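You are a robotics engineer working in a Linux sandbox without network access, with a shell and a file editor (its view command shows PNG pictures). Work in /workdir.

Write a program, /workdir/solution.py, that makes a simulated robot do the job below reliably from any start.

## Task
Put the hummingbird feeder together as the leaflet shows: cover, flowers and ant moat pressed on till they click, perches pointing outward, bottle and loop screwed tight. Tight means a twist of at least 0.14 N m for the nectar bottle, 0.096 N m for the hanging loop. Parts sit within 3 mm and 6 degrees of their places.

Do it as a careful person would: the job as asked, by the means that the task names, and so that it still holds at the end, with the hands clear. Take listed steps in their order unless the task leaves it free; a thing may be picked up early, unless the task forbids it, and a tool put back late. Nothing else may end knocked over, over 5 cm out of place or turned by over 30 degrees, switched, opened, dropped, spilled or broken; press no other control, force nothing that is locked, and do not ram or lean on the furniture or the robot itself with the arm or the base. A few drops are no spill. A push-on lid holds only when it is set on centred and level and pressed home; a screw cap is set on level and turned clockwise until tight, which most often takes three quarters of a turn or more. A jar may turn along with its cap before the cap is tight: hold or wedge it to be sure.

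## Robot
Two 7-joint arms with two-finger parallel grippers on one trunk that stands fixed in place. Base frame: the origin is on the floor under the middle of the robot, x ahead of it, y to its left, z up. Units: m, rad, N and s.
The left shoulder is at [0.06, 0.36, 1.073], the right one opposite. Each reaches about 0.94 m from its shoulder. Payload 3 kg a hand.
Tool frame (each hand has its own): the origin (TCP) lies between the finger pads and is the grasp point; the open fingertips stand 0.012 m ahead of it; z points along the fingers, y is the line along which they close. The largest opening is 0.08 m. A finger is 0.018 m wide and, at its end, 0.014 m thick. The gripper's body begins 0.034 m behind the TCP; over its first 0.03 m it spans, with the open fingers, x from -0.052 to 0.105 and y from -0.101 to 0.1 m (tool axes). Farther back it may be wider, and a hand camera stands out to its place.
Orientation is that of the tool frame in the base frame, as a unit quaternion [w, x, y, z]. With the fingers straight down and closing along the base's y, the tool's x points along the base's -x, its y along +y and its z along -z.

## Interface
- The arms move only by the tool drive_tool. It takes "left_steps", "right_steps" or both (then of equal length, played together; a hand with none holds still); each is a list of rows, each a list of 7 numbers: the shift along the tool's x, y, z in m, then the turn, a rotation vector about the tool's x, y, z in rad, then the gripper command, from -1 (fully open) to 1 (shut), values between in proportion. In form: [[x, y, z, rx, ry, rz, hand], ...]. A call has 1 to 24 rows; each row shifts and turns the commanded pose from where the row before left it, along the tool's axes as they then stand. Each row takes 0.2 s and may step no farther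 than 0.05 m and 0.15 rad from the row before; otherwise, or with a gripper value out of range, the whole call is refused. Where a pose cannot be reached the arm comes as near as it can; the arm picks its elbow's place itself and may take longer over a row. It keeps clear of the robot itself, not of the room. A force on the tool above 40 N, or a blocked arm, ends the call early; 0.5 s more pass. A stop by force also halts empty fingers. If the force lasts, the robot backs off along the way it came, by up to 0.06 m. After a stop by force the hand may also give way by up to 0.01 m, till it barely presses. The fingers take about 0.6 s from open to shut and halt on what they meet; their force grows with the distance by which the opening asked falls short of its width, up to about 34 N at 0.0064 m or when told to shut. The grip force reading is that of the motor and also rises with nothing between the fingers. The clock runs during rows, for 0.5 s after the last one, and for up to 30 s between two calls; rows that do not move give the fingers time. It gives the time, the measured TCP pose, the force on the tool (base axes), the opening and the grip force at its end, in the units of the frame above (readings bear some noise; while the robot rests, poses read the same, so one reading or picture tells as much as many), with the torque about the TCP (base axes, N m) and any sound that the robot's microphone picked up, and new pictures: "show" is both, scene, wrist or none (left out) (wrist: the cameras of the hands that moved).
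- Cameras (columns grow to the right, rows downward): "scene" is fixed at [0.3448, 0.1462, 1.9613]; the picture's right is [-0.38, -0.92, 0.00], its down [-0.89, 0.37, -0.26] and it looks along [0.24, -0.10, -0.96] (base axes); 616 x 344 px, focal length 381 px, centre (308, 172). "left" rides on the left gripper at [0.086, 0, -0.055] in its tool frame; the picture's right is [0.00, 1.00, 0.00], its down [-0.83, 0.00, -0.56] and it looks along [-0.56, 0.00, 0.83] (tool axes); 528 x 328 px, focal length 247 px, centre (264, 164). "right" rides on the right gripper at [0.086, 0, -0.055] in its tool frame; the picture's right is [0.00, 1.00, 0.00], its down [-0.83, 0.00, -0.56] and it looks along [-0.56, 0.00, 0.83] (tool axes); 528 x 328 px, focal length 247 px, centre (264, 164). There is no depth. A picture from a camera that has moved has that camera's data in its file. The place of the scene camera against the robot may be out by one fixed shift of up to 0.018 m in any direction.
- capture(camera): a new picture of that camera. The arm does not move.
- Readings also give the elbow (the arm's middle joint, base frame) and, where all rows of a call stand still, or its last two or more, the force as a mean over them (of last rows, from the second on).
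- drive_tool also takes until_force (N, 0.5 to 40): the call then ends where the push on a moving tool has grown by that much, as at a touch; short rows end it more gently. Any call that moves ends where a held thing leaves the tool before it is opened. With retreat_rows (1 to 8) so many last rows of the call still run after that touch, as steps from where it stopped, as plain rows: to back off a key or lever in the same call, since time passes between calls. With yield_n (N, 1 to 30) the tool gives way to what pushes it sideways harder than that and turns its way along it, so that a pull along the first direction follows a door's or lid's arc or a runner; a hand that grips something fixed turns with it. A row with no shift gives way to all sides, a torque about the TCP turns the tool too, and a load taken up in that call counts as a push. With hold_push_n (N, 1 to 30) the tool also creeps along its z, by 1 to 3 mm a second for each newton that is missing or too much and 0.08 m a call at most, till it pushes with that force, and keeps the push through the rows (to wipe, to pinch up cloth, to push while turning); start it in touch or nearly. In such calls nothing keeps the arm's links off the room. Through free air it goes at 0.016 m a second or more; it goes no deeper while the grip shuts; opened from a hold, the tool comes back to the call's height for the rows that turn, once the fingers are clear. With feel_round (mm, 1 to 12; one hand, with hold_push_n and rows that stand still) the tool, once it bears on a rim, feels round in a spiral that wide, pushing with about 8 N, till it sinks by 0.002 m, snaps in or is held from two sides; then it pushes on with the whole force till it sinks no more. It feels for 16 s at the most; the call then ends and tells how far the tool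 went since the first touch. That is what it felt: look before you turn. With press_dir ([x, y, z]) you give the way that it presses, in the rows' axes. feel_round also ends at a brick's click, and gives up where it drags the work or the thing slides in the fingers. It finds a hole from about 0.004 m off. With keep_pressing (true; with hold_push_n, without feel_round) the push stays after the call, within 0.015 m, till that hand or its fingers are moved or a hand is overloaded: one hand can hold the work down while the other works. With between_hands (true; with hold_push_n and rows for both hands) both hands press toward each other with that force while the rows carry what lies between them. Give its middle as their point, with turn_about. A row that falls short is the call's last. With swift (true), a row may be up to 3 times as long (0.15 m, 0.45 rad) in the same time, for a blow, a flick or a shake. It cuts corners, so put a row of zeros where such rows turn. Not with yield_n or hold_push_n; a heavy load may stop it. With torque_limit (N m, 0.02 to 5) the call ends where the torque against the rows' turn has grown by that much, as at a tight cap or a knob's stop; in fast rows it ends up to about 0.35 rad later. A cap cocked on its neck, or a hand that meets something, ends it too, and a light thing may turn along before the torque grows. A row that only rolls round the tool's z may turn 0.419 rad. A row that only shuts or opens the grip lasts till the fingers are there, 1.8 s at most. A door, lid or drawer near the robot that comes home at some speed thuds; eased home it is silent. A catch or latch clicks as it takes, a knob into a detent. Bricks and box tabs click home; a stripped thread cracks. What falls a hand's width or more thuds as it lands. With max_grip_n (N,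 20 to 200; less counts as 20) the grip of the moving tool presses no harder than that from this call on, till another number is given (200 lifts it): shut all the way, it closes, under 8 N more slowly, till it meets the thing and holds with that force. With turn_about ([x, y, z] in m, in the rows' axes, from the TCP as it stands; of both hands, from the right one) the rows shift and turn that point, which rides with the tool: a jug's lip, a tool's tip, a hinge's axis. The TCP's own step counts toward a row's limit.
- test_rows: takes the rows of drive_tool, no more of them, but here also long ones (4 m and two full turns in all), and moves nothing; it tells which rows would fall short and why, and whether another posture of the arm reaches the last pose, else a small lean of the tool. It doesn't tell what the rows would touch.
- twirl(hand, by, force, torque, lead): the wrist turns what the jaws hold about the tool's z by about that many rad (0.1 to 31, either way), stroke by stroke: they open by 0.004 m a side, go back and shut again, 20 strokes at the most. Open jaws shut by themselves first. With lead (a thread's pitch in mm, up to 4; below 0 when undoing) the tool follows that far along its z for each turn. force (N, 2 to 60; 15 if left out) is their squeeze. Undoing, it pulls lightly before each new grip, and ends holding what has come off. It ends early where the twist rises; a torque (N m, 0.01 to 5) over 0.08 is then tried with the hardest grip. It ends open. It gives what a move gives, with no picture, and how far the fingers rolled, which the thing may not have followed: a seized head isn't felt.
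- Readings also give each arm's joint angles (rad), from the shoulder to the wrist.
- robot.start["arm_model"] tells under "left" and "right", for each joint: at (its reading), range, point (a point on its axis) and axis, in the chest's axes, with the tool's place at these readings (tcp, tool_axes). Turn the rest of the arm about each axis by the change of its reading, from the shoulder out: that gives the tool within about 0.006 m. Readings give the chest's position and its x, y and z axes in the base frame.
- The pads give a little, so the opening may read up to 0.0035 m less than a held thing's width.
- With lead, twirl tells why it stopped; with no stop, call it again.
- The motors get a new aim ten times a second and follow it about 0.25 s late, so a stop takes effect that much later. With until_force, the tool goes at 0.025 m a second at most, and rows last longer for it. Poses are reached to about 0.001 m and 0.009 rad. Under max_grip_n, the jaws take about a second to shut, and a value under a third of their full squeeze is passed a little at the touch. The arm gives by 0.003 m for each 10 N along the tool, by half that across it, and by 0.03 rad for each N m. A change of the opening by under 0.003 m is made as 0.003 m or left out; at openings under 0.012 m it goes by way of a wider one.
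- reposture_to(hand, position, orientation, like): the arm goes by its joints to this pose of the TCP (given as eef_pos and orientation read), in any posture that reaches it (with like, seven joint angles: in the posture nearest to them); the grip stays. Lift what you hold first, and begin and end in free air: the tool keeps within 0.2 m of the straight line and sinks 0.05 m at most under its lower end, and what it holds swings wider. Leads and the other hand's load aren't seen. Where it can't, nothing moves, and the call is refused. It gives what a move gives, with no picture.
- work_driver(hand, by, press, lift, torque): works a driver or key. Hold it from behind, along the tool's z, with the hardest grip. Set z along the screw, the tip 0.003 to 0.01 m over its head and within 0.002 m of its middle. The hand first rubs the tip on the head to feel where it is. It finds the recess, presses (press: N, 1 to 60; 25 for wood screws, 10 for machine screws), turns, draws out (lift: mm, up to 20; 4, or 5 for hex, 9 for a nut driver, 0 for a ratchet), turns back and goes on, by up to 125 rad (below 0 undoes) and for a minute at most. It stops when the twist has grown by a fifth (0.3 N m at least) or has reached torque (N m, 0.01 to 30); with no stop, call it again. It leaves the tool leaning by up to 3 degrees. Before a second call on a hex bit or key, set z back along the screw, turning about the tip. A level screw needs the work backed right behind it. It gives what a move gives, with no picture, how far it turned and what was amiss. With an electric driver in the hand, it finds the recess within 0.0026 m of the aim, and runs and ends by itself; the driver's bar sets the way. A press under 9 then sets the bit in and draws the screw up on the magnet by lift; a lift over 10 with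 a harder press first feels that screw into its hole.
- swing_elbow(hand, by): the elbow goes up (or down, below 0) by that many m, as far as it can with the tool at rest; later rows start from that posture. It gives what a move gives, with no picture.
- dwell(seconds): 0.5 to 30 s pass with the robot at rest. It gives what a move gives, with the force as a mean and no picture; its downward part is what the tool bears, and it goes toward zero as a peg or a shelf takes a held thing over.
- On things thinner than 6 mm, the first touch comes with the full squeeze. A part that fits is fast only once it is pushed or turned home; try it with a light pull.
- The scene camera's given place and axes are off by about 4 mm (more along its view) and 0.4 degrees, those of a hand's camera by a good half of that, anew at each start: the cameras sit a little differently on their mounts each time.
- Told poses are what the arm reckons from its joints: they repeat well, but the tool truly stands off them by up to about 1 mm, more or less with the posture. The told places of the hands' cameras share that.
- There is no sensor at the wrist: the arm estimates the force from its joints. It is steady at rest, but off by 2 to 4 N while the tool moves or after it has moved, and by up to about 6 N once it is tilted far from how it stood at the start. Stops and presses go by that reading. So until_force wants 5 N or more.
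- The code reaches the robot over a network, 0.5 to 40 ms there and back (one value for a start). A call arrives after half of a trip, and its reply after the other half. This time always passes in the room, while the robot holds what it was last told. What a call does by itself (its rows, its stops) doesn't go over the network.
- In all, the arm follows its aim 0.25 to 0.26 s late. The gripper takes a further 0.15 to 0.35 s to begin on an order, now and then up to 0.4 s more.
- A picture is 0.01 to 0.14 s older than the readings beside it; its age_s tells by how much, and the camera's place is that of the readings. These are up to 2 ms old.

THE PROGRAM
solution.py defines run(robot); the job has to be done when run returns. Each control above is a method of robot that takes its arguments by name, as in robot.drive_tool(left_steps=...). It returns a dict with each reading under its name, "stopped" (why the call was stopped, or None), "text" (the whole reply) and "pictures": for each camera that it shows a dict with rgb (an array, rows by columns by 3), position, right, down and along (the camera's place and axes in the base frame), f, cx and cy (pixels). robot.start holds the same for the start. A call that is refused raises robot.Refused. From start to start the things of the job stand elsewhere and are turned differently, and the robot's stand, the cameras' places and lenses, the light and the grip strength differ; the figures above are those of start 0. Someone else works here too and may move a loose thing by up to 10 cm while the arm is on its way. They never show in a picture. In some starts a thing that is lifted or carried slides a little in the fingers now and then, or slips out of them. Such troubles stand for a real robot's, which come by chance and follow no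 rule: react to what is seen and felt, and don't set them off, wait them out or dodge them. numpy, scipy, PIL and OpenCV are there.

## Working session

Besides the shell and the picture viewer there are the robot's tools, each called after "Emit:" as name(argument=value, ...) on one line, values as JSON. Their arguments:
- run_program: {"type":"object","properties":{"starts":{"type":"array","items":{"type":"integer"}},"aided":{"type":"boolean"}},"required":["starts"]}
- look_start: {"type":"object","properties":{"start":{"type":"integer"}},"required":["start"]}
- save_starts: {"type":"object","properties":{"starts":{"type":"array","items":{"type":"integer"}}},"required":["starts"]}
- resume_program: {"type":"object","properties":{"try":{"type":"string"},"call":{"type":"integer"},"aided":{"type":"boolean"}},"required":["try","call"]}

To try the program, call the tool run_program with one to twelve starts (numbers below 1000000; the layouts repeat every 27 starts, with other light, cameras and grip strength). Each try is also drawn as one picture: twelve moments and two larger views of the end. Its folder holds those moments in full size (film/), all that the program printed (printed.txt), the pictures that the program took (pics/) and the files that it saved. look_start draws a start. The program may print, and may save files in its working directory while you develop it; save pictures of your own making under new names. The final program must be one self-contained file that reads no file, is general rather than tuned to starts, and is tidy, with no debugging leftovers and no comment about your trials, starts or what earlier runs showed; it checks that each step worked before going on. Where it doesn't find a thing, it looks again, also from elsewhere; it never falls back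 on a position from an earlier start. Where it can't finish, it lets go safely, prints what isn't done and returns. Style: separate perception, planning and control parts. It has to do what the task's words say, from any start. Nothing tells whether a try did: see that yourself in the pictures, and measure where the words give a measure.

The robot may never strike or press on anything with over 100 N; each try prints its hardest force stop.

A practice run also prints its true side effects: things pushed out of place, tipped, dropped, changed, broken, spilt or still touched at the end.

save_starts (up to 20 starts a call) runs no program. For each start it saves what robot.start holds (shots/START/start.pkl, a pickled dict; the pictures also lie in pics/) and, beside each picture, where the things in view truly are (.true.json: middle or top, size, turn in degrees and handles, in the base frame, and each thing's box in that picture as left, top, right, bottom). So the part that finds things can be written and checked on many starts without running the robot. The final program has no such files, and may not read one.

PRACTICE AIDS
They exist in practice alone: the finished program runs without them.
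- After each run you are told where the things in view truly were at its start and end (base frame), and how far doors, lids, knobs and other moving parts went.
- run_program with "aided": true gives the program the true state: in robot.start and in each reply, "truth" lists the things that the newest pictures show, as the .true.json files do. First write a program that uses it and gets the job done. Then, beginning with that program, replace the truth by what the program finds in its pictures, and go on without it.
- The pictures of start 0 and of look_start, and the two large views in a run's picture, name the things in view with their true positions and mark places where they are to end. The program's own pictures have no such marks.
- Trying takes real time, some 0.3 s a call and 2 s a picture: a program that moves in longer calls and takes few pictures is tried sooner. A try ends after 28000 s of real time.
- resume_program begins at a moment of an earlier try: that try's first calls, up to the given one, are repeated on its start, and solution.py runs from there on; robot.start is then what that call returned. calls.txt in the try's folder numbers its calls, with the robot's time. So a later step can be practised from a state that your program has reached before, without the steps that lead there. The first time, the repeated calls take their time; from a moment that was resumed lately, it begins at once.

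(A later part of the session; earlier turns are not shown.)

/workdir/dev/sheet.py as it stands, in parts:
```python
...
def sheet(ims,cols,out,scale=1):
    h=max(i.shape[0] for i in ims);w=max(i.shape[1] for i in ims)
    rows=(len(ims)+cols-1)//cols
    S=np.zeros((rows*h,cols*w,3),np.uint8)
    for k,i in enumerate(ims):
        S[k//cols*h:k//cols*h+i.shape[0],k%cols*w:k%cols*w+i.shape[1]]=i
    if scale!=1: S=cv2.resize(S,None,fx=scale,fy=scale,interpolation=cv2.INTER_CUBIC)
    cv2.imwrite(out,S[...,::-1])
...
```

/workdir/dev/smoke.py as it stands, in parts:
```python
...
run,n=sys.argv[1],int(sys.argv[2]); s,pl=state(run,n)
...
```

```bash
cd /workdir/dev; for r in 61 73 75; do echo == $r; grep -B4 -A7 "SETBACK the fingers missed" /workdir/runs/044_start$r/log.txt | grep -v "   call\|! advance\|! carry" | cut -c1-190; done; grep -h SETBACK /workdir/runs/04[34]*/log.txt | grep -v "loop\|^\S* SETBACK the right arm was" | sed 's/^\[[0-9]*\] //' | cut -c1-80 | sort | uniq -c | sort -rn
```

```text
== 61
[93]  measure perch err [ 0.  -1.2  3.3] yaw -0.4 tilt 0/0 0.99/177
[99]   grip wanted 0.0138 got 0.0
[99] SETBACK the fingers missed the perch
[121]  stock top 0.888 per[0.67 0.04] per[0.67 0.2 ] per[0.62 0.31] per[0.68 0.34] cov[ 0.76 -0.4 ] flo[0.62 0.1 ] flo[0.56 0.1 ] flo[0.56 0.24] flo[0.56 0.31] bot[ 0.83 -0.17] moa[ 0.87 -0.
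[131]  inspect perch 4 askew False fitted False [0.679 0.339 0.894] lean 0 err [ 0.4 -0.6  3.3] yaw 0.4 tilt 0/0 0.64/492 0.53/483 0.26/431
[131] MOVE left perch seat cost 0.6 [0.62  0.306] -> [ 0.628 -0.021] pitch 0 t331
[133]  measure perch err [ 0.3 -1.   3.3] yaw -0.7 tilt 0/0 0.95/184
[142]  held [ 0.2  0.4 -0.2] [ 0.  -0.1 -0.1] w 0.0136 err [ 0.2 -0.9  2.9] yaw 0.1 tilt 0/0 0.99/205
[142]  feeder base turn 0.2 [ 0.623  -0.0954  0.888 ] err [-0.  -1.4  2.9] yaw -0.1 tilt 0/0 0.78/234
== 73
[116]  measure perch err [-0.1 -1.4  1.3] yaw 0.1 tilt 0/0 1.00/176
[122]   grip wanted 0.0138 got 0.0
[122] SETBACK the fingers missed the perch
[145]  stock top 0.886 per[0.62 0.19] per[0.55 0.16] per[ 0.56 -0.03] cov[ 0.58 -0.15] flo[0.62 0.11] flo[0.52 0.09] flo[ 0.51 -0.02] flo[0.57 0.27] bot[ 0.81 -0.39] moa[ 0.78 -0.56] loo[ 0.
[153]  inspect perch 4 askew False fitted False [ 0.561 -0.038  0.892] lean 0 err [ 0.3 -0.7  1.3] yaw -0.1 tilt 0/0 0.15/524 0.67/522 0.23/512
[153] MOVE right perch seat cost 0.6 [ 0.561 -0.038] -> [ 0.497 -0.508] pitch 0 t342
[156]  measure perch err [ 0.4 -0.8  1.3] yaw -0.1 tilt 0/0 1.00/178
[163]  held [ 0.4 -0.6  0.7] [-0.   0.  -0.4] w 0.0136 err [-0.3 -0.7  0.5] yaw 0.9 tilt 1/1 0.99/201
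== 75
[135]  measure perch err [-1.   0.6 -2.7] yaw 0.2 tilt 0/0 1.00/168
[141]   grip wanted 0.0138 got 0.0
[141] SETBACK the fingers missed the perch
[162]  stock top 0.882 per[0.68 0.12] per[0.64 0.27] cov[ 0.79 -0.2 ] flo[0.58 0.18] flo[0.58 0.12] flo[0.68 0.3 ] flo[0.55 0.29] bot[ 0.85 -0.44] moa[ 0.73 -0.47] loo[ 0.79 -0.33] 
[171]  inspect perch 4 askew False fitted False [0.634 0.269 0.888] lean 0 err [-1.   0.8 -2.7] yaw 0.3 tilt 0/0 0.99/506 0.68/496 0.99/506
[171] MOVE left perch seat cost 0.9 [0.634 0.269] -> [ 0.668 -0.102] pitch 0 t394
[173]  measure perch err [-0.9  0.8 -2.7] yaw 0.2 tilt 0/0 0.99/166
[182]  held [-0.6 -0.2 -0.6] [-0.   0.1 -0.8] w 0.0138 err [-0.1  0.6 -3.5] yaw -0.1 tilt 0/0 0.99/181
[182]  feeder base turn -0.0 [ 0.5947 -0.0964  0.882 ] err [-3.3  0.6 -3.1] yaw 0.4 tilt 0/0 0.62/204
[187]   press 6 12.6 False
     12 SETBACK no arm can get the perch to its place
      9 SETBACK a part has slipped out of the right hand
      5 SETBACK a part has slipped out of the left hand
      3 SETBACK the fingers missed the perch
      3 SETBACK the feeder is not where it was
      2 SETBACK the perch is not where it was
      2 SETBACK the bottle is not where it was
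      1 SETBACK there is no clear way for the arm
      1 SETBACK the right arm falls short of its goal
      1 SETBACK the perch is not seen in its place
      1 SETBACK the moat is not where it was
      1 SETBACK the flower is not where it was
      1 SETBACK the flower has shifted between the fingers
      1 SETBACK the flower does not go on
      1 SETBACK the fingers missed the flower
      1 SETBACK something is in the way at the cover
```

```bash
cd /workdir/dev; cat r2.py | head -20; grep -B1 -h "^\[93\]  measure" /workdir/runs/044_start61/log.txt | cut -c1-150;  python r2.py 044_start61 90 122 perch | cut -c1-260; grep -B1 -h "^\[116\]  measure" /workdir/runs/044_start73/log.txt | cut -c1-150; python r2.py 044_start73 114 146 perch| cut -c1-260
```

```text
import sys,glob,pickle,numpy as np
run,a,b,names=sys.argv[1],int(sys.argv[2]),int(sys.argv[3]),sys.argv[4:]
for f in sorted(glob.glob(f'/workdir/runs/{run}/d*.pkl')):
    n=int(f.split('/')[-1][1:5])
    if a<=n<=b:
        o,t=pickle.load(open(f,'rb'))
        print(f.split('/')[-1],'; '.join('%s %s y%.0f t%.0f'%(x['name'].split()[-1],np.round(x['centre'],3),x['yaw'],x['tilt']) for x in t if any(k in x['name'] for k in names)))
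[90] MOVE left perch seat cost 0.6 [0.631 0.386] -> [ 0.623 -0.023] pitch 0 t264
[93]  measure perch err [ 0.  -1.2  3.3] yaw -0.4 tilt 0/0 0.99/177
d0090_feeder.pkl perch [0.674 0.043 0.893] y75 t0; perch [0.666 0.202 0.893] y-106 t0; perch [0.62  0.309 0.893] y110 t0; perch [0.635 0.386 0.893] y134 t0
d0093_measure.pkl perch [0.674 0.043 0.893] y75 t0; perch [0.666 0.202 0.893] y-106 t0; perch [0.62  0.309 0.893] y110 t0; perch [0.635 0.386 0.893] y134 t0
d0121_stock.pkl perch [0.674 0.043 0.893] y75 t0; perch [0.666 0.202 0.893] y-106 t0; perch [0.62  0.309 0.893] y110 t0; perch [0.678 0.34  0.893] y134 t0
[113] MOVE right perch seat cost 0.6 [0.581 0.056] -> [ 0.574 -0.438] pitch 0 t280
[116]  measure perch err [-0.1 -1.4  1.3] yaw 0.1 tilt 0/0 1.00/176
d0116_measure.pkl perch [ 0.567 -0.595  0.899] y-92 t0; perch [0.58  0.056 0.893] y155 t0; perch [0.556 0.161 0.893] y36 t0; perch [0.623 0.19  0.893] y-86 t0
d0145_stock.pkl perch [ 0.567 -0.595  0.899] y-92 t0; perch [ 0.56  -0.037  0.893] y154 t0; perch [0.556 0.161 0.893] y36 t0; perch [0.623 0.19  0.893] y-86 t0
```

```bash
cd /workdir/dev; cat build.py; python build.py >/dev/null; OMP_NUM_THREADS=1 timeout 500 python smoke.py 043_start39 899 2>&1 | tail -5; python build.py final; python -m py_compile ../solution.py; wc ../solution.py; grep -n "open(\|pickle\|truth\|print(" ../solution.py; awk 'length>125' ../solution.py | wc -l; python - <<'EOF'
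import ast,re,collections
src=open('/workdir/solution.py').read(); t=ast.parse(src)
names=[n.name for n in ast.walk(t) if isinstance(n,(ast.FunctionDef,ast.ClassDef))]+[x.id for n in ast.walk(t) if isinstance(n,ast.Assign) for tt in n.targets for x in ast.walk(tt) if isinstance(x,ast.Name) and x.id.isupper()]
print('unused:',[n for n in set(names) if len(re.findall(r'\b'+n+r'\b',src))<2])
EOF
```

```text
import glob,sys,base64
src=''.join(open(f).read() for f in sorted(glob.glob('/workdir/dev/src/*.py')))
open('/workdir/dev/prog.py','w').write(src.rstrip()+'\n')
if len(sys.argv)>1:
    tail=open(sys.argv[1]).read() if sys.argv[1]!='final' else ''
    if len(sys.argv)>2: tail=tail.replace('RESUME = None','RESUME = %r'%base64.b64encode(open(sys.argv[2],'rb').read()))
    open('/workdir/solution.py','w').write(src.rstrip()+'\n'+tail)
confirm [ 0.79 -0.16  0.89] 2.842170943040401e-14
confirm [ 0.81 -0.26  0.89] 4.0
 nudge False -1.0 -4.0 right 0.08
confirm [ 0.69 -0.17  0.89] 1
done 142
  2427  15090 130054 ../solution.py
2068:            print(f"Setback: {trouble}. Looking again.")
2420:        print(f"Giving up: {trouble}. Not done: {undone or 'the last check of the perches'}.")
2424:            print(f"The hands are not clear: {further}.")
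2427:        print("Not done: a perch does not point straight out." if crooked else "The feeder is put together.")
5
unused: ['run']
```

Emit:
run_program(starts=[100,101,102,103,104,105,106,107,108,109,110,111], aided=false)

```text
start 100: the program ran to its end; ended at 1069 s after 607 calls; force stops 0; side effects: none; picture: runs/045_start100/film.png
truly, at the start (base frame, m): feeder base middle [0.556, -0.359, 0.898], turned -28.0 degrees; feeder perch middle [0.617, -0.047, 0.893], turned 168.0 degrees; feeder perch middle [0.58, 0.056, 0.893], turned 155.0 degrees; feeder perch middle [0.556, 0.161, 0.893], turned 36.0 degrees; feeder perch middle [0.623, 0.19, 0.893], turned -86.0 degrees; feeder cover middle [0.58, -0.154, 0.898], turned 85.0 degrees; feeder flower middle [0.507, -0.022, 0.892], turned -65.0 degrees; feeder flower middle [0.517, 0.088, 0.892], turned -177.0 degrees; feeder flower middle [0.57, 0.268, 0.892], turned -130.0 degrees; feeder flower middle [0.618, 0.11, 0.892], turned -174.0 degrees; nectar bottle middle [0.807, -0.389, 0.913], turned -46.0 degrees; ant moat middle [0.775, -0.565, 0.902], turned 35.0 degrees; hanging loop middle [0.757, -0.283, 0.893], turned 100.0 degrees; feeder leaflet middle [0.77, 0.06, 1.018], turned -90.0 degrees; gift tag drawer middle [0.608, -0.393, 0.754], slid to 0.0 (shut 0.0, open 0.28)
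truly, at the end (base frame, m): feeder base middle [0.579, -0.501, 0.898], turned -36.0 degrees; feeder perch middle [0.53, -0.57, 0.899], turned -124.0 degrees; feeder perch middle [0.51, -0.452, 0.899], turned 146.0 degrees; feeder perch middle [0.629, -0.432, 0.899], turned 55.0 degrees; feeder cover middle [0.579, -0.501, 0.92], turned 55.0 degrees; feeder flower middle [0.552, -0.539, 0.923], turned -16.0 degrees; feeder flower middle [0.606, -0.463, 0.923], turned 55.0 degrees; feeder flower middle [0.542, -0.474, 0.923], turned -20.0 degrees; feeder flower middle [0.617, -0.528, 0.923], turned -162.0 degrees; nectar bottle middle [0.579, -0.501, 0.976], turned 9.0 degrees; ant moat middle [0.579, -0.501, 1.042], turned -148.0 degrees; hanging loop middle [0.579, -0.501, 1.071], turned -47.0 degrees
truly, parts that move: gift tag drawer slides from 0 (shut) to 280 (open) mm: 0 at the start, 0 to 0 on the way, 0 at the end; ribbon drawer slides from 0 (shut) to 280 (open) mm: 0 at the start, 0 to 0 on the way, 0 at the end; streamer drawer slides from 0 (shut) to 280 (open) mm: 0 at the start, 0 to 0 on the way, 0 at the end; balloon drawer slides from 0 (shut) to 280 (open) mm: 0 at the start, 0 to 0 on the way, 0 at the end
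The feeder is put together.

start 101: the program ran to its end; ended at 1251 s after 693 calls; force stops 0; side effects: none; picture: runs/045_start101/film.png
truly, at the start (base frame, m): feeder base middle [0.843, -0.371, 0.898], turned 95.0 degrees; feeder perch middle [0.613, -0.017, 0.893], turned -137.0 degrees; feeder perch middle [0.708, -0.274, 0.893], turned -148.0 degrees; feeder perch middle [0.711, 0.124, 0.893], turned 163.0 degrees; feeder perch middle [0.602, 0.184, 0.893], turned -163.0 degrees; feeder cover middle [0.629, -0.153, 0.898], turned -163.0 degrees; feeder flower middle [0.687, 0.187, 0.892], turned 80.0 degrees; feeder flower middle [0.68, -0.026, 0.892], turned -101.0 degrees; feeder flower middle [0.601, 0.111, 0.892], turned 17.0 degrees; feeder flower middle [0.739, 0.212, 0.892], turned -162.0 degrees; nectar bottle middle [0.672, -0.47, 0.913], turned 28.0 degrees; ant moat middle [0.81, -0.536, 0.902], turned -8.0 degrees; hanging loop middle [0.704, -0.379, 0.893], turned 99.0 degrees; feeder leaflet middle [0.87, 0.06, 1.018], turned -90.0 degrees; ribbon drawer middle [0.708, 0.053, 0.754], slid to 0.0 (shut 0.0, open 0.28)
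truly, at the end (base frame, m): feeder base middle [0.657, -0.022, 0.898], turned 49.0 degrees; feeder perch middle [0.721, -0.077, 0.899], turned -40.0 degrees; feeder perch middle [0.602, -0.087, 0.899], turned -130.0 degrees; feeder perch middle [0.594, 0.033, 0.899], turned 139.0 degrees; feeder perch middle [0.713, 0.041, 0.899], turned 47.0 degrees; feeder cover middle [0.657, -0.022, 0.92], turned 139.0 degrees; feeder flower middle [0.622, 0.008, 0.923], turned -168.0 degrees; feeder flower middle [0.627, -0.058, 0.923], turned 119.0 degrees; feeder flower middle [0.687, 0.013, 0.923], turned -20.0 degrees; feeder flower middle [0.692, -0.053, 0.923], turned 180.0 degrees; nectar bottle middle [0.657, -0.022, 0.976], turned -132.0 degrees; ant moat middle [0.657, -0.022, 1.042], turned 27.0 degrees; hanging loop middle [0.657, -0.022, 1.071], turned 163.0 degrees
truly, parts that move: ribbon drawer slides from 0 (shut) to 280 (open) mm: 0 at the start, 0 to 0 on the way, 0 at the end; gift tag drawer slides from 0 (shut) to 280 (open) mm: 0 at the start, 0 to 0 on the way, 0 at the end; balloon drawer slides from 0 (shut) to 280 (open) mm: 0 at the start, 0 to 0 on the way, 0 at the end; streamer drawer slides from 0 (shut) to 280 (open) mm: 0 at the start, 0 to 0 on the way, 0 at the end
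The feeder is put together.

start 102: the program ran to its end; ended at 1278 s after 693 calls; force stops 0; side effects: none; picture: runs/045_start102/film.png
truly, at the start (base frame, m): feeder base middle [0.652, -0.281, 0.898], turned 74.0 degrees; feeder perch middle [0.683, 0.114, 0.893], turned -114.0 degrees; feeder perch middle [0.64, 0.185, 0.893], turned 165.0 degrees; feeder perch middle [0.624, 0.252, 0.893], turned 178.0 degrees; feeder perch middle [0.594, 0.35, 0.893], turned 91.0 degrees; feeder cover middle [0.597, -0.003, 0.898], turned -79.0 degrees; feeder flower middle [0.579, 0.12, 0.892], turned 4.0 degrees; feeder flower middle [0.583, 0.18, 0.892], turned -71.0 degrees; feeder flower middle [0.681, 0.299, 0.892], turned 49.0 degrees; feeder flower middle [0.549, 0.29, 0.892], turned 27.0 degrees; nectar bottle middle [0.856, -0.44, 0.913], turned 137.0 degrees; ant moat middle [0.73, -0.472, 0.902], turned 119.0 degrees; hanging loop middle [0.791, -0.323, 0.893], turned -132.0 degrees; feeder leaflet middle [0.82, 0.16, 1.018], turned -90.0 degrees; ribbon drawer middle [0.658, 0.153, 0.754], slid to 0.0 (shut 0.0, open 0.28)
truly, at the end (base frame, m): feeder base middle [0.602, -0.064, 0.898], turned 136.0 degrees; feeder perch middle [0.543, -0.125, 0.899], turned -133.0 degrees; feeder perch middle [0.541, -0.005, 0.899], turned 136.0 degrees; feeder perch middle [0.66, -0.003, 0.899], turned 45.0 degrees; feeder perch middle [0.663, -0.122, 0.899], turned -43.0 degrees; feeder cover middle [0.602, -0.064, 0.92], turned -44.0 degrees; feeder flower middle [0.635, -0.096, 0.923], turned 137.0 degrees; feeder flower middle [0.568, -0.032, 0.923], turned 66.0 degrees; feeder flower middle [0.569, -0.097, 0.923], turned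 -80.0 degrees; feeder flower middle [0.634, -0.03, 0.923], turned -6.0 degrees; nectar bottle middle [0.602, -0.064, 0.976], turned -129.0 degrees; ant moat middle [0.602, -0.064, 1.042], turned 159.0 degrees; hanging loop middle [0.602, -0.064, 1.071], turned 178.0 degrees
truly, parts that move: ribbon drawer slides from 0 (shut) to 280 (open) mm: 0 at the start, 0 to 0 on the way, 0 at the end; gift tag drawer slides from 0 (shut) to 280 (open) mm: 0 at the start, 0 to 0 on the way, 0 at the end; streamer drawer slides from 0 (shut) to 280 (open) mm: 0 at the start, 0 to 0 on the way, 0 at the end; balloon drawer slides from 0 (shut) to 280 (open) mm: 0 at the start, 0 to 0 on the way, 0 at the end
Setback: the perch is not where it was. Looking again.
The feeder is put together.

start 103: the program ran to its end; ended at 1198 s after 692 calls; force stops 0; side effects: none; picture: runs/045_start103/film.png
truly, at the start (base frame, m): feeder base middle [0.593, -0.169, 0.898], turned 113.0 degrees; feeder perch middle [0.777, -0.063, 0.893], turned 5.0 degrees; feeder perch middle [0.662, 0.196, 0.893], turned -73.0 degrees; feeder perch middle [0.626, 0.347, 0.893], turned 173.0 degrees; feeder perch middle [0.543, 0.381, 0.893], turned 2.0 degrees; feeder cover middle [0.621, 0.073, 0.898], turned -69.0 degrees; feeder flower middle [0.589, 0.234, 0.892], turned -80.0 degrees; feeder flower middle [0.634, 0.456, 0.892], turned -89.0 degrees; feeder flower middle [0.546, 0.465, 0.892], turned 152.0 degrees; feeder flower middle [0.64, 0.278, 0.892], turned -127.0 degrees; nectar bottle middle [0.835, -0.197, 0.913], turned -141.0 degrees; ant moat middle [0.707, -0.352, 0.902], turned -106.0 degrees; hanging loop middle [0.615, -0.34, 0.893],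 turned -168.0 degrees; feeder leaflet middle [0.819, 0.24, 1.018], turned -91.0 degrees; gift tag drawer middle [0.658, -0.193, 0.754], slid to 0.0 (shut 0.0, open 0.28); ribbon drawer middle [0.658, 0.253, 0.754], slid to 0.0 (shut 0.0, open 0.28)
truly, at the end (base frame, m): feeder base middle [0.628, -0.085, 0.898], turned -133.0 degrees; feeder perch middle [0.691, -0.141, 0.899], turned -42.0 degrees; feeder perch middle [0.572, -0.148, 0.899], turned -131.0 degrees; feeder perch middle [0.685, -0.022, 0.899], turned 49.0 degrees; feeder perch middle [0.565, -0.028, 0.899], turned 139.0 degrees; feeder cover middle [0.628, -0.085, 0.92], turned 47.0 degrees; feeder flower middle [0.66, -0.051, 0.923], turned 158.0 degrees; feeder flower middle [0.663, -0.116, 0.923], turned 11.0 degrees; feeder flower middle [0.594, -0.053, 0.923], turned -136.0 degrees; feeder flower middle [0.597, -0.119, 0.923], turned 82.0 degrees; nectar bottle middle [0.628, -0.085, 0.976], turned 103.0 degrees; ant moat middle [0.628, -0.085, 1.042], turned -124.0 degrees; hanging loop middle [0.628, -0.085, 1.071], turned 161.0 degrees
truly, parts that move: gift tag drawer slides from 0 (shut) to 280 (open) mm: 0 at the start, 0 to 0 on the way, 0 at the end; ribbon drawer slides from 0 (shut) to 280 (open) mm: 0 at the start, 0 to 0 on the way, 0 at the end; balloon drawer slides from 0 (shut) to 280 (open) mm: 0 at the start, 0 to 0 on the way, 0 at the end; streamer drawer slides from 0 (shut) to 280 (open) mm: 0 at the start, 0 to 0 on the way, 0 at the end
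Setback: the bottle is not where it was. Looking again.
The feeder is put together.

start 104: the program ran to its end; ended at 1292 s after 706 calls; force stops 0; side effects: none; picture: runs/045_start104/film.png
truly, at the start (base frame, m): feeder base middle [0.795, -0.27, 0.898], turned 134.0 degrees; feeder perch middle [0.804, -0.099, 0.893], turned 71.0 degrees; feeder perch middle [0.638, 0.154, 0.893], turned -168.0 degrees; feeder perch middle [0.544, 0.306, 0.893], turned 159.0 degrees; feeder perch middle [0.644, 0.26, 0.893], turned -89.0 degrees; feeder cover middle [0.619, -0.05, 0.898], turned -67.0 degrees; feeder flower middle [0.667, 0.097, 0.892], turned -69.0 degrees; feeder flower middle [0.584, 0.079, 0.892], turned -65.0 degrees; feeder flower middle [0.565, 0.194, 0.892], turned -15.0 degrees; feeder flower middle [0.663, 0.346, 0.892], turned -36.0 degrees; nectar bottle middle [0.623, -0.421, 0.913], turned 103.0 degrees; ant moat middle [0.76, -0.468, 0.902], turned 143.0 degrees; hanging loop middle [0.594, -0.266, 0.893], turned -4.0 degrees; feeder leaflet middle [0.82, 0.16, 1.018], turned -90.0 degrees; gift tag drawer middle [0.658, -0.293, 0.754], slid to 0.0 (shut 0.0, open 0.28); ribbon drawer middle [0.658, 0.153, 0.754], slid to 0.0 (shut 0.0, open 0.28)
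truly, at the end (base frame, m): feeder base middle [0.62, -0.065, 0.898], turned -133.0 degrees; feeder perch middle [0.683, -0.122, 0.899], turned -41.0 degrees; feeder perch middle [0.677, -0.004, 0.899], turned 46.0 degrees; feeder perch middle [0.557, -0.008, 0.899], turned 139.0 degrees; feeder perch middle [0.563, -0.128, 0.899], turned -131.0 degrees; feeder cover middle [0.62, -0.065, 0.92], turned -40.0 degrees; feeder flower middle [0.584, -0.035, 0.923], turned 70.0 degrees; feeder flower middle [0.655, -0.095, 0.923], turned -17.0 degrees; feeder flower middle [0.65, -0.03, 0.923], turned -2.0 degrees; feeder flower middle [0.59, -0.101, 0.923], turned -123.0 degrees; nectar bottle middle [0.62, -0.065, 0.976], turned -103.0 degrees; ant moat middle [0.62, -0.065, 1.042], turned -165.0 degrees; hanging loop middle [0.62, -0.065, 1.071], turned 170.0 degrees
truly, parts that move: gift tag drawer slides from 0 (shut) to 280 (open) mm: 0 at the start, 0 to 0 on the way, 0 at the end; ribbon drawer slides from 0 (shut) to 280 (open) mm: 0 at the start, 0 to 0 on the way, 0 at the end; streamer drawer slides from 0 (shut) to 280 (open) mm: 0 at the start, 0 to 0 on the way, 0 at the end; balloon drawer slides from 0 (shut) to 280 (open) mm: 0 at the start, 0 to 0 on the way, 0 at the end
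Setback: the bottle has shifted between the fingers. Looking again.
The feeder is put together.

start 105: the program ran to its end; ended at 1493 s after 813 calls; force stops 0; side effects: none; picture: runs/045_start105/film.png
truly, at the start (base frame, m): feeder base middle [0.581, -0.203, 0.898], turned 78.0 degrees; feeder perch middle [0.669, 0.098, 0.893], turned 74.0 degrees; feeder perch middle [0.721, -0.094, 0.893], turned -111.0 degrees; feeder perch middle [0.626, 0.164, 0.893], turned 141.0 degrees; feeder perch middle [0.576, 0.255, 0.893], turned -75.0 degrees; feeder cover middle [0.596, -0.013, 0.898], turned -2.0 degrees; feeder flower middle [0.59, 0.084, 0.892], turned 2.0 degrees; feeder flower middle [0.689, 0.324, 0.892], turned -11.0 degrees; feeder flower middle [0.554, 0.137, 0.892], turned 163.0 degrees; feeder flower middle [0.611, 0.341, 0.892], turned 128.0 degrees; nectar bottle middle [0.731, -0.4, 0.913], turned 160.0 degrees; ant moat middle [0.73, -0.262, 0.902], turned -50.0 degrees; hanging loop middle [0.563, -0.387, 0.893], turned -3.0 degrees; feeder leaflet middle [0.82, 0.16, 1.018], turned -90.0 degrees; ribbon drawer middle [0.658, 0.153, 0.754], slid to 0.0 (shut 0.0, open 0.28)
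truly, at the end (base frame, m): feeder base middle [0.606, -0.055, 0.898], turned 138.0 degrees; feeder perch middle [0.669, -0.112, 0.899], turned -40.0 degrees; feeder perch middle [0.55, -0.119, 0.899], turned -131.0 degrees; feeder perch middle [0.544, 0.001, 0.899], turned 138.0 degrees; feeder cover middle [0.606, -0.055, 0.92], turned 50.0 degrees; feeder flower middle [0.642, -0.085, 0.923], turned 70.0 degrees; feeder flower middle [0.577, -0.091, 0.923], turned -148.0 degrees; feeder flower middle [0.636, -0.02, 0.923], turned 138.0 degrees; feeder flower middle [0.571, -0.026, 0.923], turned -151.0 degrees; nectar bottle middle [0.606, -0.055, 0.976], turned -115.0 degrees
truly, parts that move: ribbon drawer slides from 0 (shut) to 280 (open) mm: 0 at the start, 0 to 0 on the way, 0 at the end; gift tag drawer slides from 0 (shut) to 280 (open) mm: 0 at the start, 0 to 0 on the way, 0 at the end; streamer drawer slides from 0 (shut) to 280 (open) mm: 0 at the start, 0 to 0 on the way, 0 at the end; balloon drawer slides from 0 (shut) to 280 (open) mm: 0 at the start, 0 to 0 on the way, 0 at the end
Setback: the base is not where it was. Looking again.
Setback: a part has slipped out of the right hand. Looking again.
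Setback: a part has slipped out of the right hand. Looking again.
The feeder is put together.

start 106: the program ran to its end; ended at 1303 s after 746 calls; force stops 0; side effects: none; picture: runs/045_start106/film.png
truly, at the start (base frame, m): feeder base middle [0.835, -0.104, 0.898], turned -87.0 degrees; feeder perch middle [0.74, 0.238, 0.893], turned -177.0 degrees; feeder perch middle [0.658, 0.224, 0.893], turned 75.0 degrees; feeder perch middle [0.629, 0.31, 0.893], turned 101.0 degrees; feeder perch middle [0.712, 0.402, 0.893], turned -97.0 degrees; feeder cover middle [0.636, 0.061, 0.898], turned -36.0 degrees; feeder flower middle [0.61, -0.104, 0.892], turned -75.0 degrees; feeder flower middle [0.596, 0.211, 0.892], turned -158.0 degrees; feeder flower middle [0.645, 0.369, 0.892], turned -167.0 degrees; feeder flower middle [0.642, 0.433, 0.892], turned -26.0 degrees; nectar bottle middle [0.817, -0.282, 0.913], turned -24.0 degrees; ant moat middle [0.655, -0.175, 0.902], turned 105.0 degrees; hanging loop middle [0.654, -0.304, 0.893], turned 144.0 degrees; feeder leaflet middle [0.87, 0.26, 1.018], turned -90.0 degrees; ribbon drawer middle [0.708, 0.253, 0.754], slid to 0.0 (shut 0.0, open 0.28)
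truly, at the end (base frame, m): feeder base middle [0.657, 0.024, 0.898], turned -38.0 degrees; feeder perch middle [0.724, -0.027, 0.899], turned -35.0 degrees; feeder perch middle [0.708, 0.091, 0.899], turned 53.0 degrees; feeder perch middle [0.591, 0.076, 0.899], turned 141.0 degrees; feeder perch middle [0.606, -0.042, 0.899], turned -127.0 degrees; feeder cover middle [0.657, 0.024, 0.92], turned 143.0 degrees; feeder flower middle [0.629, -0.013, 0.923], turned -127.0 degrees; feeder flower middle [0.685, 0.061, 0.923], turned 88.0 degrees; feeder flower middle [0.694, -0.004, 0.923], turned -127.0 degrees; feeder flower middle [0.62, 0.052, 0.923], turned 90.0 degrees; nectar bottle middle [0.657, 0.024, 0.976], turned -126.0 degrees; ant moat middle [0.657, 0.024, 1.042], turned 173.0 degrees; hanging loop middle [0.657, 0.024, 1.071], turned 152.0 degrees
truly, parts that move: ribbon drawer slides from 0 (shut) to 280 (open) mm: 0 at the start, 0 to 0 on the way, 0 at the end; gift tag drawer slides from 0 (shut) to 280 (open) mm: 0 at the start, 0 to 0 on the way, 0 at the end; streamer drawer slides from 0 (shut) to 280 (open) mm: 0 at the start, 0 to 0 on the way, 0 at the end; balloon drawer slides from 0 (shut) to 280 (open) mm: 0 at the start, 0 to 0 on the way, 0 at the end
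Setback: something is in the way at the base. Looking again.
The feeder is put together.

start 107: the program ran to its end; ended at 1598 s after 876 calls; force stops 0; side effects: none; picture: runs/045_start107/film.png
truly, at the start (base frame, m): feeder base middle [0.728, -0.193, 0.898], turned -89.0 degrees; feeder perch middle [0.868, -0.112, 0.893], turned -100.0 degrees; feeder perch middle [0.626, 0.163, 0.893], turned -160.0 degrees; feeder perch middle [0.736, 0.206, 0.893], turned -168.0 degrees; feeder perch middle [0.663, 0.24, 0.893], turned -110.0 degrees; feeder cover middle [0.667, 0.054, 0.898], turned -96.0 degrees; feeder flower middle [0.697, -0.071, 0.892], turned -72.0 degrees; feeder flower middle [0.609, -0.05, 0.892], turned -153.0 degrees; feeder flower middle [0.6, 0.343, 0.892], turned 135.0 degrees; feeder flower middle [0.591, 0.277, 0.892], turned 167.0 degrees; nectar bottle middle [0.878, -0.349, 0.913], turned -32.0 degrees; ant moat middle [0.691, -0.44, 0.902], turned 4.0 degrees; hanging loop middle [0.751, -0.372, 0.893], turned 102.0 degrees; feeder leaflet middle [0.871, 0.164, 1.018], turned -90.0 degrees
truly, at the end (base frame, m): feeder base middle [0.658, 0.097, 0.898], turned 162.0 degrees; feeder perch middle [0.739, 0.071, 0.899], turned -20.0 degrees; feeder perch middle [0.632, 0.016, 0.899], turned -108.0 degrees; feeder perch middle [0.577, 0.122, 0.899], turned 164.0 degrees; feeder perch middle [0.685, 0.177, 0.899], turned 72.0 degrees; feeder cover middle [0.658, 0.097, 0.92], turned 164.0 degrees; feeder flower middle [0.645, 0.052, 0.923], turned -17.0 degrees; feeder flower middle [0.613, 0.11, 0.923], turned -161.0 degrees; feeder flower middle [0.671, 0.142, 0.923], turned 126.0 degrees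; feeder flower middle [0.703, 0.084, 0.923], turned 128.0 degrees; nectar bottle middle [0.658, 0.097, 0.976], turned -77.0 degrees; ant moat middle [0.658, 0.097, 1.042], turned 112.0 degrees; hanging loop middle [0.753, 0.039, 0.893], turned 144.0 degrees
truly, parts that move: gift tag drawer slides from 0 (shut) to 280 (open) mm: 0 at the start, 0 to 0 on the way, 0 at the end; streamer drawer slides from 0 (shut) to 280 (open) mm: 0 at the start, 0 to 0 on the way, 0 at the end; ribbon drawer slides from 0 (shut) to 280 (open) mm: 0 at the start, 0 to 0 on the way, 0 at the end; balloon drawer slides from 0 (shut) to 280 (open) mm: 0 at the start, 0 to 0 on the way, 0 at the end
Setback: the loop is not seen in its place. Looking again.
Setback: no arm can get the loop to its place. Looking again.
Setback: no arm can get the loop to its place. Looking again.
Setback: no arm can get the loop to its place. Looking again.
Setback: no arm can get the loop to its place. Looking again.
Setback: no arm can get the loop to its place. Looking again.
Setback: no arm can get the loop to its place. Looking again.
Setback: no arm can get the loop to its place. Looking again.
Setback: no arm can get the loop to its place. Looking again.
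Setback: no arm can get the loop to its place. Looking again.
Setback: no arm can get the loop to its place. Looking again.
Setback: no arm can get the loop to its place. Looking again.
Giving up: no arm can get the loop to its place. Not done: loop.

start 108: the program ran to its end; ended at 1458 s after 769 calls; force stops 0; side effects: none; picture: runs/045_start108/film.png
truly, at the start (base frame, m): feeder base middle [0.675, -0.231, 0.898], turned -169.0 degrees; feeder perch middle [0.603, 0.113, 0.893], turned -64.0 degrees; feeder perch middle [0.714, 0.215, 0.893], turned -162.0 degrees; feeder perch middle [0.598, 0.333, 0.893], turned -11.0 degrees; feeder perch middle [0.608, 0.389, 0.893], turned 5.0 degrees; feeder cover middle [0.635, -0.03, 0.898], turned 94.0 degrees; feeder flower middle [0.821, -0.099, 0.892], turned 127.0 degrees; feeder flower middle [0.652, 0.221, 0.892], turned -151.0 degrees; feeder flower middle [0.71, 0.4, 0.892], turned 16.0 degrees; feeder flower middle [0.666, 0.309, 0.892], turned 73.0 degrees; nectar bottle middle [0.894, -0.263, 0.913], turned -79.0 degrees; ant moat middle [0.874, -0.394, 0.902], turned 114.0 degrees; hanging loop middle [0.717, -0.363, 0.893], turned -82.0 degrees; feeder leaflet middle [0.87, 0.21, 1.018], turned -90.0 degrees
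truly, at the end (base frame, m): feeder base middle [0.661, -0.08, 0.898], turned -40.0 degrees; feeder perch middle [0.726, -0.134, 0.899], turned -41.0 degrees; feeder perch middle [0.716, -0.016, 0.899], turned 48.0 degrees; feeder perch middle [0.607, -0.144, 0.899], turned -131.0 degrees; feeder perch middle [0.597, -0.025, 0.899], turned 137.0 degrees; feeder cover middle [0.661, -0.08, 0.92], turned -130.0 degrees; feeder flower middle [0.625, -0.05, 0.923], turned -134.0 degrees; feeder flower middle [0.691, -0.044, 0.923], turned 83.0 degrees; feeder flower middle [0.631, -0.115, 0.923], turned -131.0 degrees; feeder flower middle [0.697, -0.109, 0.923], turned 14.0 degrees; nectar bottle middle [0.661, -0.08, 0.976], turned -114.0 degrees; ant moat middle [0.661, -0.08, 1.042], turned 171.0 degrees; hanging loop middle [0.661, -0.08, 1.071], turned 152.0 degrees
truly, parts that move: gift tag drawer slides from 0 (shut) to 280 (open) mm: 0 at the start, 0 to 0 on the way, 0 at the end; streamer drawer slides from 0 (shut) to 280 (open) mm: 0 at the start, 0 to 0 on the way, 0 at the end; ribbon drawer slides from 0 (shut) to 280 (open) mm: 0 at the start, 0 to 0 on the way, 0 at the end; balloon drawer slides from 0 (shut) to 280 (open) mm: 0 at the start, 0 to 0 on the way, 0 at the end
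Setback: the fingers missed the perch. Looking again.
Setback: the perch does not go on. Looking again.
The feeder is put together.

start 109: the program ran to its end; ended at 1355 s after 750 calls; force stops 0; side effects: none; picture: runs/045_start109/film.png
truly, at the start (base frame, m): feeder base middle [0.696, -0.23, 0.898], turned -90.0 degrees; feeder perch middle [0.571, -0.241, 0.893], turned -18.0 degrees; feeder perch middle [0.65, 0.343, 0.893], turned 131.0 degrees; feeder perch middle [0.568, 0.109, 0.893], turned -112.0 degrees; feeder perch middle [0.628, 0.168, 0.893], turned 3.0 degrees; feeder cover middle [0.567, -0.02, 0.898], turned 53.0 degrees; feeder flower middle [0.693, 0.286, 0.892], turned -80.0 degrees; feeder flower middle [0.569, 0.166, 0.892], turned -71.0 degrees; feeder flower middle [0.529, 0.257, 0.892], turned 42.0 degrees; feeder flower middle [0.625, 0.239, 0.892], turned -175.0 degrees; nectar bottle middle [0.838, -0.381, 0.913], turned -109.0 degrees; ant moat middle [0.838, -0.238, 0.902], turned -53.0 degrees; hanging loop middle [0.684, -0.387, 0.893], turned -174.0 degrees; feeder leaflet middle [0.82, 0.16, 1.018], turned -90.0 degrees; gift tag drawer middle [0.658, -0.293, 0.754], slid to 0.0 (shut 0.0, open 0.28); ribbon drawer middle [0.658, 0.153, 0.754], slid to 0.0 (shut 0.0, open 0.28)
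truly, at the end (base frame, m): feeder base middle [0.618, -0.06, 0.898], turned -135.0 degrees; feeder perch middle [0.558, -0.119, 0.899], turned -137.0 degrees; feeder perch middle [0.678, -0.12, 0.899], turned -45.0 degrees; feeder perch middle [0.557, -0.001, 0.899], turned 137.0 degrees; feeder perch middle [0.678, -0.001, 0.899], turned 42.0 degrees; feeder cover middle [0.618, -0.06, 0.92], turned 46.0 degrees; feeder flower middle [0.651, -0.093, 0.923], turned -97.0 degrees; feeder flower middle [0.585, -0.093, 0.923], turned -25.0 degrees; feeder flower middle [0.585, -0.028, 0.923], turned -26.0 degrees; feeder flower middle [0.65, -0.027, 0.923], turned -171.0 degrees; nectar bottle middle [0.618, -0.06, 0.976], turned -109.0 degrees; ant moat middle [0.618, -0.06, 1.042], turned -11.0 degrees
truly, parts that move: gift tag drawer slides from 0 (shut) to 280 (open) mm: 0 at the start, 0 to 0 on the way, 0 at the end; ribbon drawer slides from 0 (shut) to 280 (open) mm: 0 at the start, 0 to 0 on the way, 0 at the end; streamer drawer slides from 0 (shut) to 280 (open) mm: 0 at the start, 0 to 0 on the way, 0 at the end; balloon drawer slides from 0 (shut) to 280 (open) mm: 0 at the start, 0 to 0 on the way, 0 at the end
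Setback: the fingers missed the base. Looking again.
Setback: the bottle is not where it was. Looking again.
The feeder is put together.

start 110: the program ran to its end; ended at 1634 s after 910 calls; force stops 1, the hardest at 41 N; side effects: none; picture: runs/045_start110/film.png
truly, at the start (base frame, m): feeder base middle [0.678, -0.264, 0.898], turned 173.0 degrees; feeder perch middle [0.662, -0.122, 0.893], turned -172.0 degrees; feeder perch middle [0.59, 0.217, 0.893], turned -69.0 degrees; feeder perch middle [0.61, 0.391, 0.893], turned -110.0 degrees; feeder perch middle [0.675, 0.173, 0.893], turned -57.0 degrees; feeder cover middle [0.665, 0.025, 0.898], turned -64.0 degrees; feeder flower middle [0.723, 0.366, 0.892], turned 63.0 degrees; feeder flower middle [0.742, -0.099, 0.892], turned 135.0 degrees; feeder flower middle [0.719, 0.265, 0.892], turned 50.0 degrees; feeder flower middle [0.655, 0.317, 0.892], turned 1.0 degrees; nectar bottle middle [0.842, -0.334, 0.913], turned -104.0 degrees; ant moat middle [0.942, -0.218, 0.902], turned 96.0 degrees; hanging loop middle [0.809, -0.161, 0.893], turned -164.0 degrees; feeder leaflet middle [0.873, 0.199, 1.018], turned -90.0 degrees
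truly, at the end (base frame, m): feeder base middle [0.664, 0.022, 0.898], turned 48.0 degrees; feeder perch middle [0.608, -0.041, 0.899], turned -132.0 degrees; feeder perch middle [0.727, -0.035, 0.899], turned -45.0 degrees; feeder perch middle [0.601, 0.078, 0.899], turned 134.0 degrees; feeder perch middle [0.721, 0.084, 0.899], turned 45.0 degrees; feeder cover middle [0.664, 0.022, 0.92], turned -42.0 degrees; feeder flower middle [0.633, -0.013, 0.923], turned -79.0 degrees; feeder flower middle [0.698, -0.009, 0.923], turned -77.0 degrees; feeder flower middle [0.695, 0.056, 0.923], turned -78.0 degrees; feeder flower middle [0.629, 0.053, 0.923], turned 69.0 degrees; nectar bottle middle [0.664, 0.022, 0.976], turned -105.0 degrees; ant moat middle [0.664, 0.022, 1.042], turned 178.0 degrees; hanging loop middle [0.664, 0.022, 1.071], turned 161.0 degrees
truly, parts that move: gift tag drawer slides from 0 (shut) to 280 (open) mm: 0 at the start, 0 to 0 on the way, 0 at the end; streamer drawer slides from 0 (shut) to 280 (open) mm: 0 at the start, 0 to 0 on the way, 0 at the end; ribbon drawer slides from 0 (shut) to 280 (open) mm: 0 at the start, 0 to 0 on the way, 0 at the end; balloon drawer slides from 0 (shut) to 280 (open) mm: 0 at the start, 0 to 0 on the way, 0 at the end
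Setback: the fingers missed the perch. Looking again.
Setback: the flower has shifted between the fingers. Looking again.
Setback: the bottle is not where it was. Looking again.
The feeder is put together.

start 111: the program ran to its end; ended at 1452 s after 809 calls; force stops 0; side effects: none; picture: runs/045_start111/film.png
truly, at the start (base frame, m): feeder base middle [0.882, -0.287, 0.898], turned 146.0 degrees; feeder perch middle [0.602, -0.306, 0.893], turned -78.0 degrees; feeder perch middle [0.71, 0.06, 0.893], turned 136.0 degrees; feeder perch middle [0.74, 0.185, 0.893], turned 179.0 degrees; feeder perch middle [0.642, 0.198, 0.893], turned 126.0 degrees; feeder cover middle [0.665, -0.143, 0.898], turned 87.0 degrees; feeder flower middle [0.685, -0.007, 0.892], turned -34.0 degrees; feeder flower middle [0.617, -0.016, 0.892], turned 168.0 degrees; feeder flower middle [0.657, 0.122, 0.892], turned 19.0 degrees; feeder flower middle [0.651, 0.263, 0.892], turned -79.0 degrees; nectar bottle middle [0.817, -0.488, 0.913], turned -95.0 degrees; ant moat middle [0.674, -0.357, 0.902], turned -149.0 degrees; hanging loop middle [0.691, -0.505, 0.893], turned 145.0 degrees; feeder leaflet middle [0.87, 0.06, 1.018], turned -90.0 degrees; gift tag drawer middle [0.708, -0.393, 0.754], slid to 0.0 (shut 0.0, open 0.28); ribbon drawer middle [0.708, 0.053, 0.754], slid to 0.0 (shut 0.0, open 0.28)
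truly, at the end (base frame, m): feeder base middle [0.741, -0.342, 0.898], turned 144.0 degrees; feeder perch middle [0.673, -0.291, 0.899], turned 140.0 degrees; feeder perch middle [0.791, -0.274, 0.899], turned 53.0 degrees; feeder perch middle [0.809, -0.392, 0.899], turned -35.0 degrees; feeder perch middle [0.69, -0.41, 0.899], turned -129.0 degrees; feeder cover middle [0.741, -0.342, 0.92], turned 54.0 degrees; feeder flower middle [0.713, -0.379, 0.923], turned -162.0 degrees; feeder flower middle [0.768, -0.304, 0.923], turned -162.0 degrees; feeder flower middle [0.703, -0.315, 0.923], turned 53.0 degrees; feeder flower middle [0.778, -0.369, 0.923], turned 125.0 degrees; nectar bottle middle [0.741, -0.342, 0.976], turned -142.0 degrees; ant moat middle [0.741, -0.342, 1.042], turned 44.0 degrees; hanging loop middle [0.741, -0.342, 1.071], turned -54.0 degrees
truly, parts that move: gift tag drawer slides from 0 (shut) to 280 (open) mm: 0 at the start, 0 to 0 on the way, 0 at the end; ribbon drawer slides from 0 (shut) to 280 (open) mm: 0 at the start, 0 to 0 on the way, 0 at the end; streamer drawer slides from 0 (shut) to 280 (open) mm: 0 at the start, 0 to 0 on the way, 0 at the end; balloon drawer slides from 0 (shut) to 280 (open) mm: 0 at the start, 0 to 0 on the way, 0 at the end
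Setback: the perch has come down beside its peg. Looking again.
Setback: the fingers missed the moat. Looking again.
The feeder is put together.
```

```bash
cd /workdir/runs; ls 045_start107 045_start107/film; ls 045_start107/pics | wc -l; ls 045_start107/pics | tail -3; cp /workdir/solution.py /workdir/dev/solution_045.py; cp -r /workdir/dev/src /workdir/dev/src_bak9; python - <<'EOF'
import cv2,glob,numpy as np
for n in (100,105,109,107):
    im=cv2.imread(f'/workdir/runs/045_start{n}/film.png'); print(im.shape)
EOF
```

```text
045_start107:
calls.txt
film
film.png
pics
printed.txt
solution.py

045_start107/film:
00_0s.png
01_42s.png
02_109s.png
03_180s.png
04_276s.png
05_384s.png
06_527s.png
07_728s.png
08_949s.png
09_1185s.png
10_1391s.png
11_1598s.png
450
929_right.png
931_right.json
931_right.png
(1000, 1280, 3)
(1000, 1280, 3)
(1000, 1280, 3)
(1000, 1280, 3)
```

View /workdir/runs/045_start107/film.png

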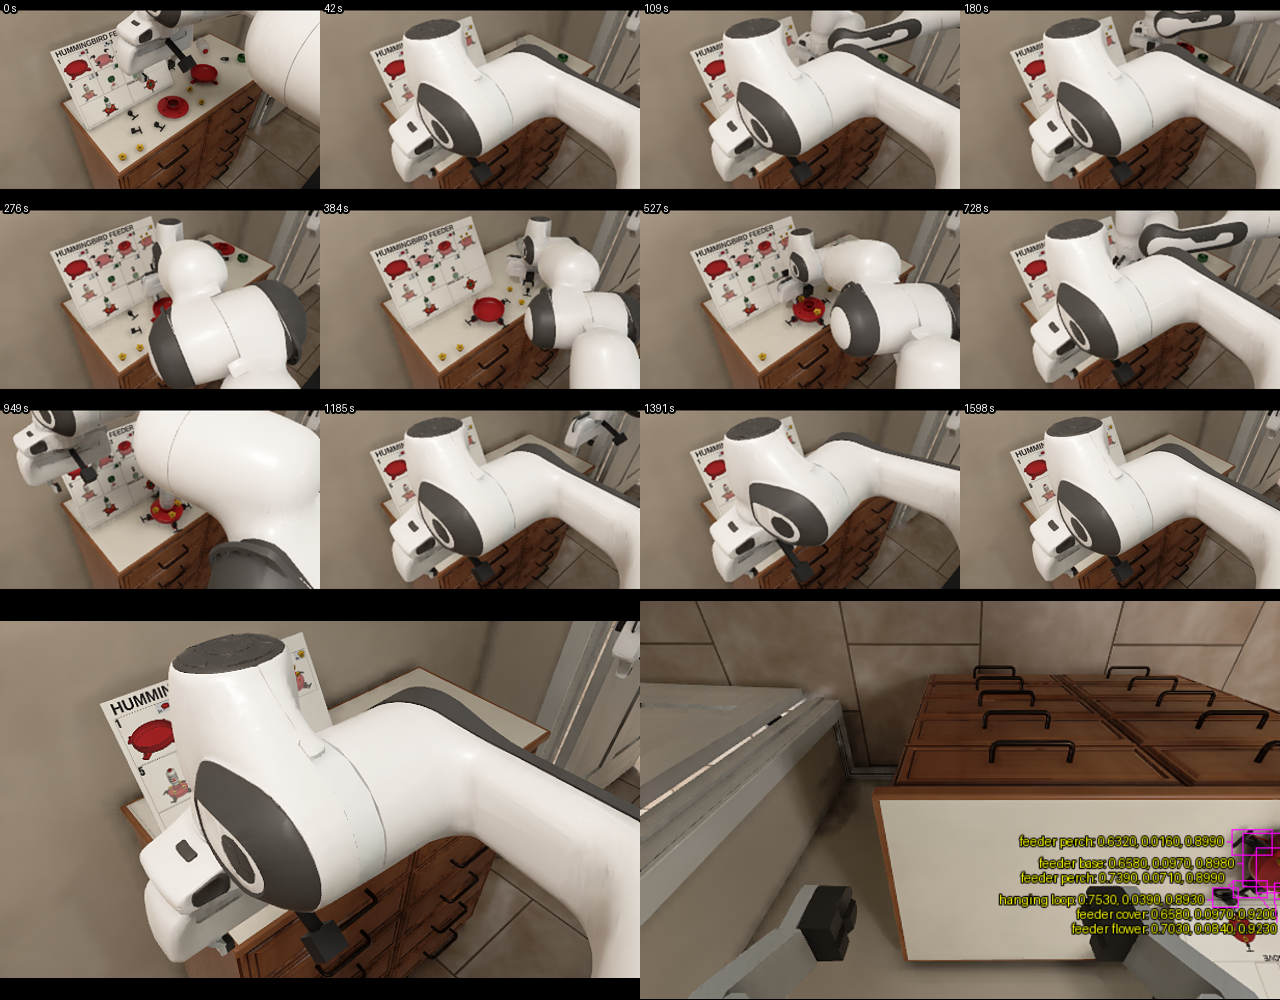

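```bash
cd /workdir/runs/045_start107; awk '$2>840 && $2<985' calls.txt | awk '{printf "%s:%s:%s ", $1,$2,substr($4,1,4)}'; echo; ls pics | grep png | tr '\n' ' ' | cut -c900-2000; cat /workdir/dev/sheet.py; cat pics/931_right.json | cut -c1-600
```

```text
476:840.6:driv 477:841.3:driv 478:842.1:driv 479:844.4:driv 480:846.6:driv 481:847.3:driv 482:852.0:driv 483:852.7:driv 484:852.7:capt 485:853.4:driv 486:854.3:driv 487:855.0:driv 488:855.7:driv 489:860.5:driv 490:862.6:driv 491:865.1:driv 492:866.5:driv 493:867.7:driv 494:868.5:driv 495:868.6:capt 496:872.7:driv 497:872.7:capt 498:878.6:driv 499:883.9:driv 500:884.0:capt 501:885.4:driv 502:886.1:driv 503:886.8:driv 504:887.5:driv 505:889.8:driv 506:891.7:driv 507:892.5:driv 508:898.0:driv 509:900.8:driv 510:901.5:driv 511:901.5:capt 512:903.0:driv 513:903.8:driv 514:904.5:driv 515:905.2:driv 516:908.9:driv 517:910.7:driv 518:927.8:driv 519:929.8:driv 520:932.1:driv 521:933.2:driv 522:935.1:driv 523:935.1:capt 524:937.4:driv 525:938.1:driv 526:939.0:driv 527:944.5:driv 528:945.6:swin 529:946.5:driv 530:946.5:capt 531:948.9:driv 532:948.9:capt 533:951.4:driv 534:951.4:capt 535:953.7:driv 536:953.8:capt 537:955.7:driv 538:956.7:driv 539:956.7:capt 540:958.3:driv 541:958.3:capt 542:960.1:driv 543:960.1:capt 544:961.7:driv 545:961.7:capt 546:972.3:driv 547:973.3:swin 548:978.7:driv 549:978.7:capt 550:980.4:driv 551:980.4:capt 
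ht.png 379_left.png 389_left.png 399_left.png 402_right.png 404_right.png 415_right.png 428_right.png 433_right.png 441_right.png 450_right.png 458_right.png 466_right.png 474_right.png 482_right.png 490_right.png 492_right.png 494_right.png 496_right.png 503_right.png 512_right.png 518_right.png 520_right.png 530_right.png 542_right.png 544_right.png 547_right.png 559_right.png 571_right.png 578_left.png 581_left.png 583_left.png 585_left.png 588_right.png 590_right.png 592_right.png 594_right.png 598_left.png 600_left.png 602_left.png 605_left.png 609_left.png 612_left.png 620_left.png 622_left.png 624_left.png 626_left.png 629_right.png 631_right.png 633_right.png 635_right.png 641_left.png 643_left.png 645_left.png 647_left.png 650_right.png 652_right.png 654_right.png 656_right.png 661_left.png 663_left.png 665_left.png 667_left.png 670_right.png 672_right.png 674_right.png 676_right.png 682_left.png 684_left.png 686_left.png 688_left.png 691_right.png 693_right.png 695_right.png 697_right.png 702_left.png 704_left.png 706_left.png 708_left.png 712_right.png 714_right.png 716_rig
import pickle,sys,numpy as np,cv2
def sheet(ims,cols,out,scale=1):
    h=max(i.shape[0] for i in ims);w=max(i.shape[1] for i in ims)
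    rows=(len(ims)+cols-1)//cols
    S=np.zeros((rows*h,cols*w,3),np.uint8)
    for k,i in enumerate(ims):
        S[k//cols*h:k//cols*h+i.shape[0],k%cols*w:k%cols*w+i.shape[1]]=i
    if scale!=1: S=cv2.resize(S,None,fx=scale,fy=scale,interpolation=cv2.INTER_CUBIC)
    cv2.imwrite(out,S[...,::-1])
if __name__=='__main__':
    for g in range(3):
        ims=[]
        for s in range(g*9,g*9+9):
            d=pickle.load(open(f'shots/{s}/start.pkl','rb'))
            im=d['pictures']['scene']['rgb'].copy()
            cv2.putText(im,str(s),(5,20),0,0.7,(0,255,0),2)
            ims.append(im)
        sheet(ims,3,f'dev/scene{g}.png')
{"position": [0.3954, -0.1473, 1.2301], "right": [0.0038, 1.0, -0.0022], "down": [0.8266, -0.0019, 0.5627], "along": [0.5627, -0.004, -0.8266], "f": 246.8, "cx": 264.0, "cy": 164.0, "age_s": 0.121}
```

```bash
cd /workdir/dev; cat > last.py <<'EOF'
import sys,glob,cv2,numpy as np
from sheet import sheet
ims=[]
for r in sys.argv[2:]:
    fs=sorted(glob.glob(f'/workdir/runs/{r}/pics/*.png'),key=lambda f:int(f.split('/')[-1].split('_')[0]))[-int(sys.argv[1]):]
    for f in fs:
        im=cv2.imread(f)[...,::-1].copy(); im=(255*(im/255.)**0.7).astype(np.uint8); cv2.putText(im,r+' '+f.split('/')[-1],(5,15),0,0.5,(255,0,0)); ims.append(im)
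sheet(ims,int(sys.argv[1]),'/workdir/dev/a.png',1)
EOF
python last.py 4 045_start100 045_start105 045_start109
```

```text
(no output)
```

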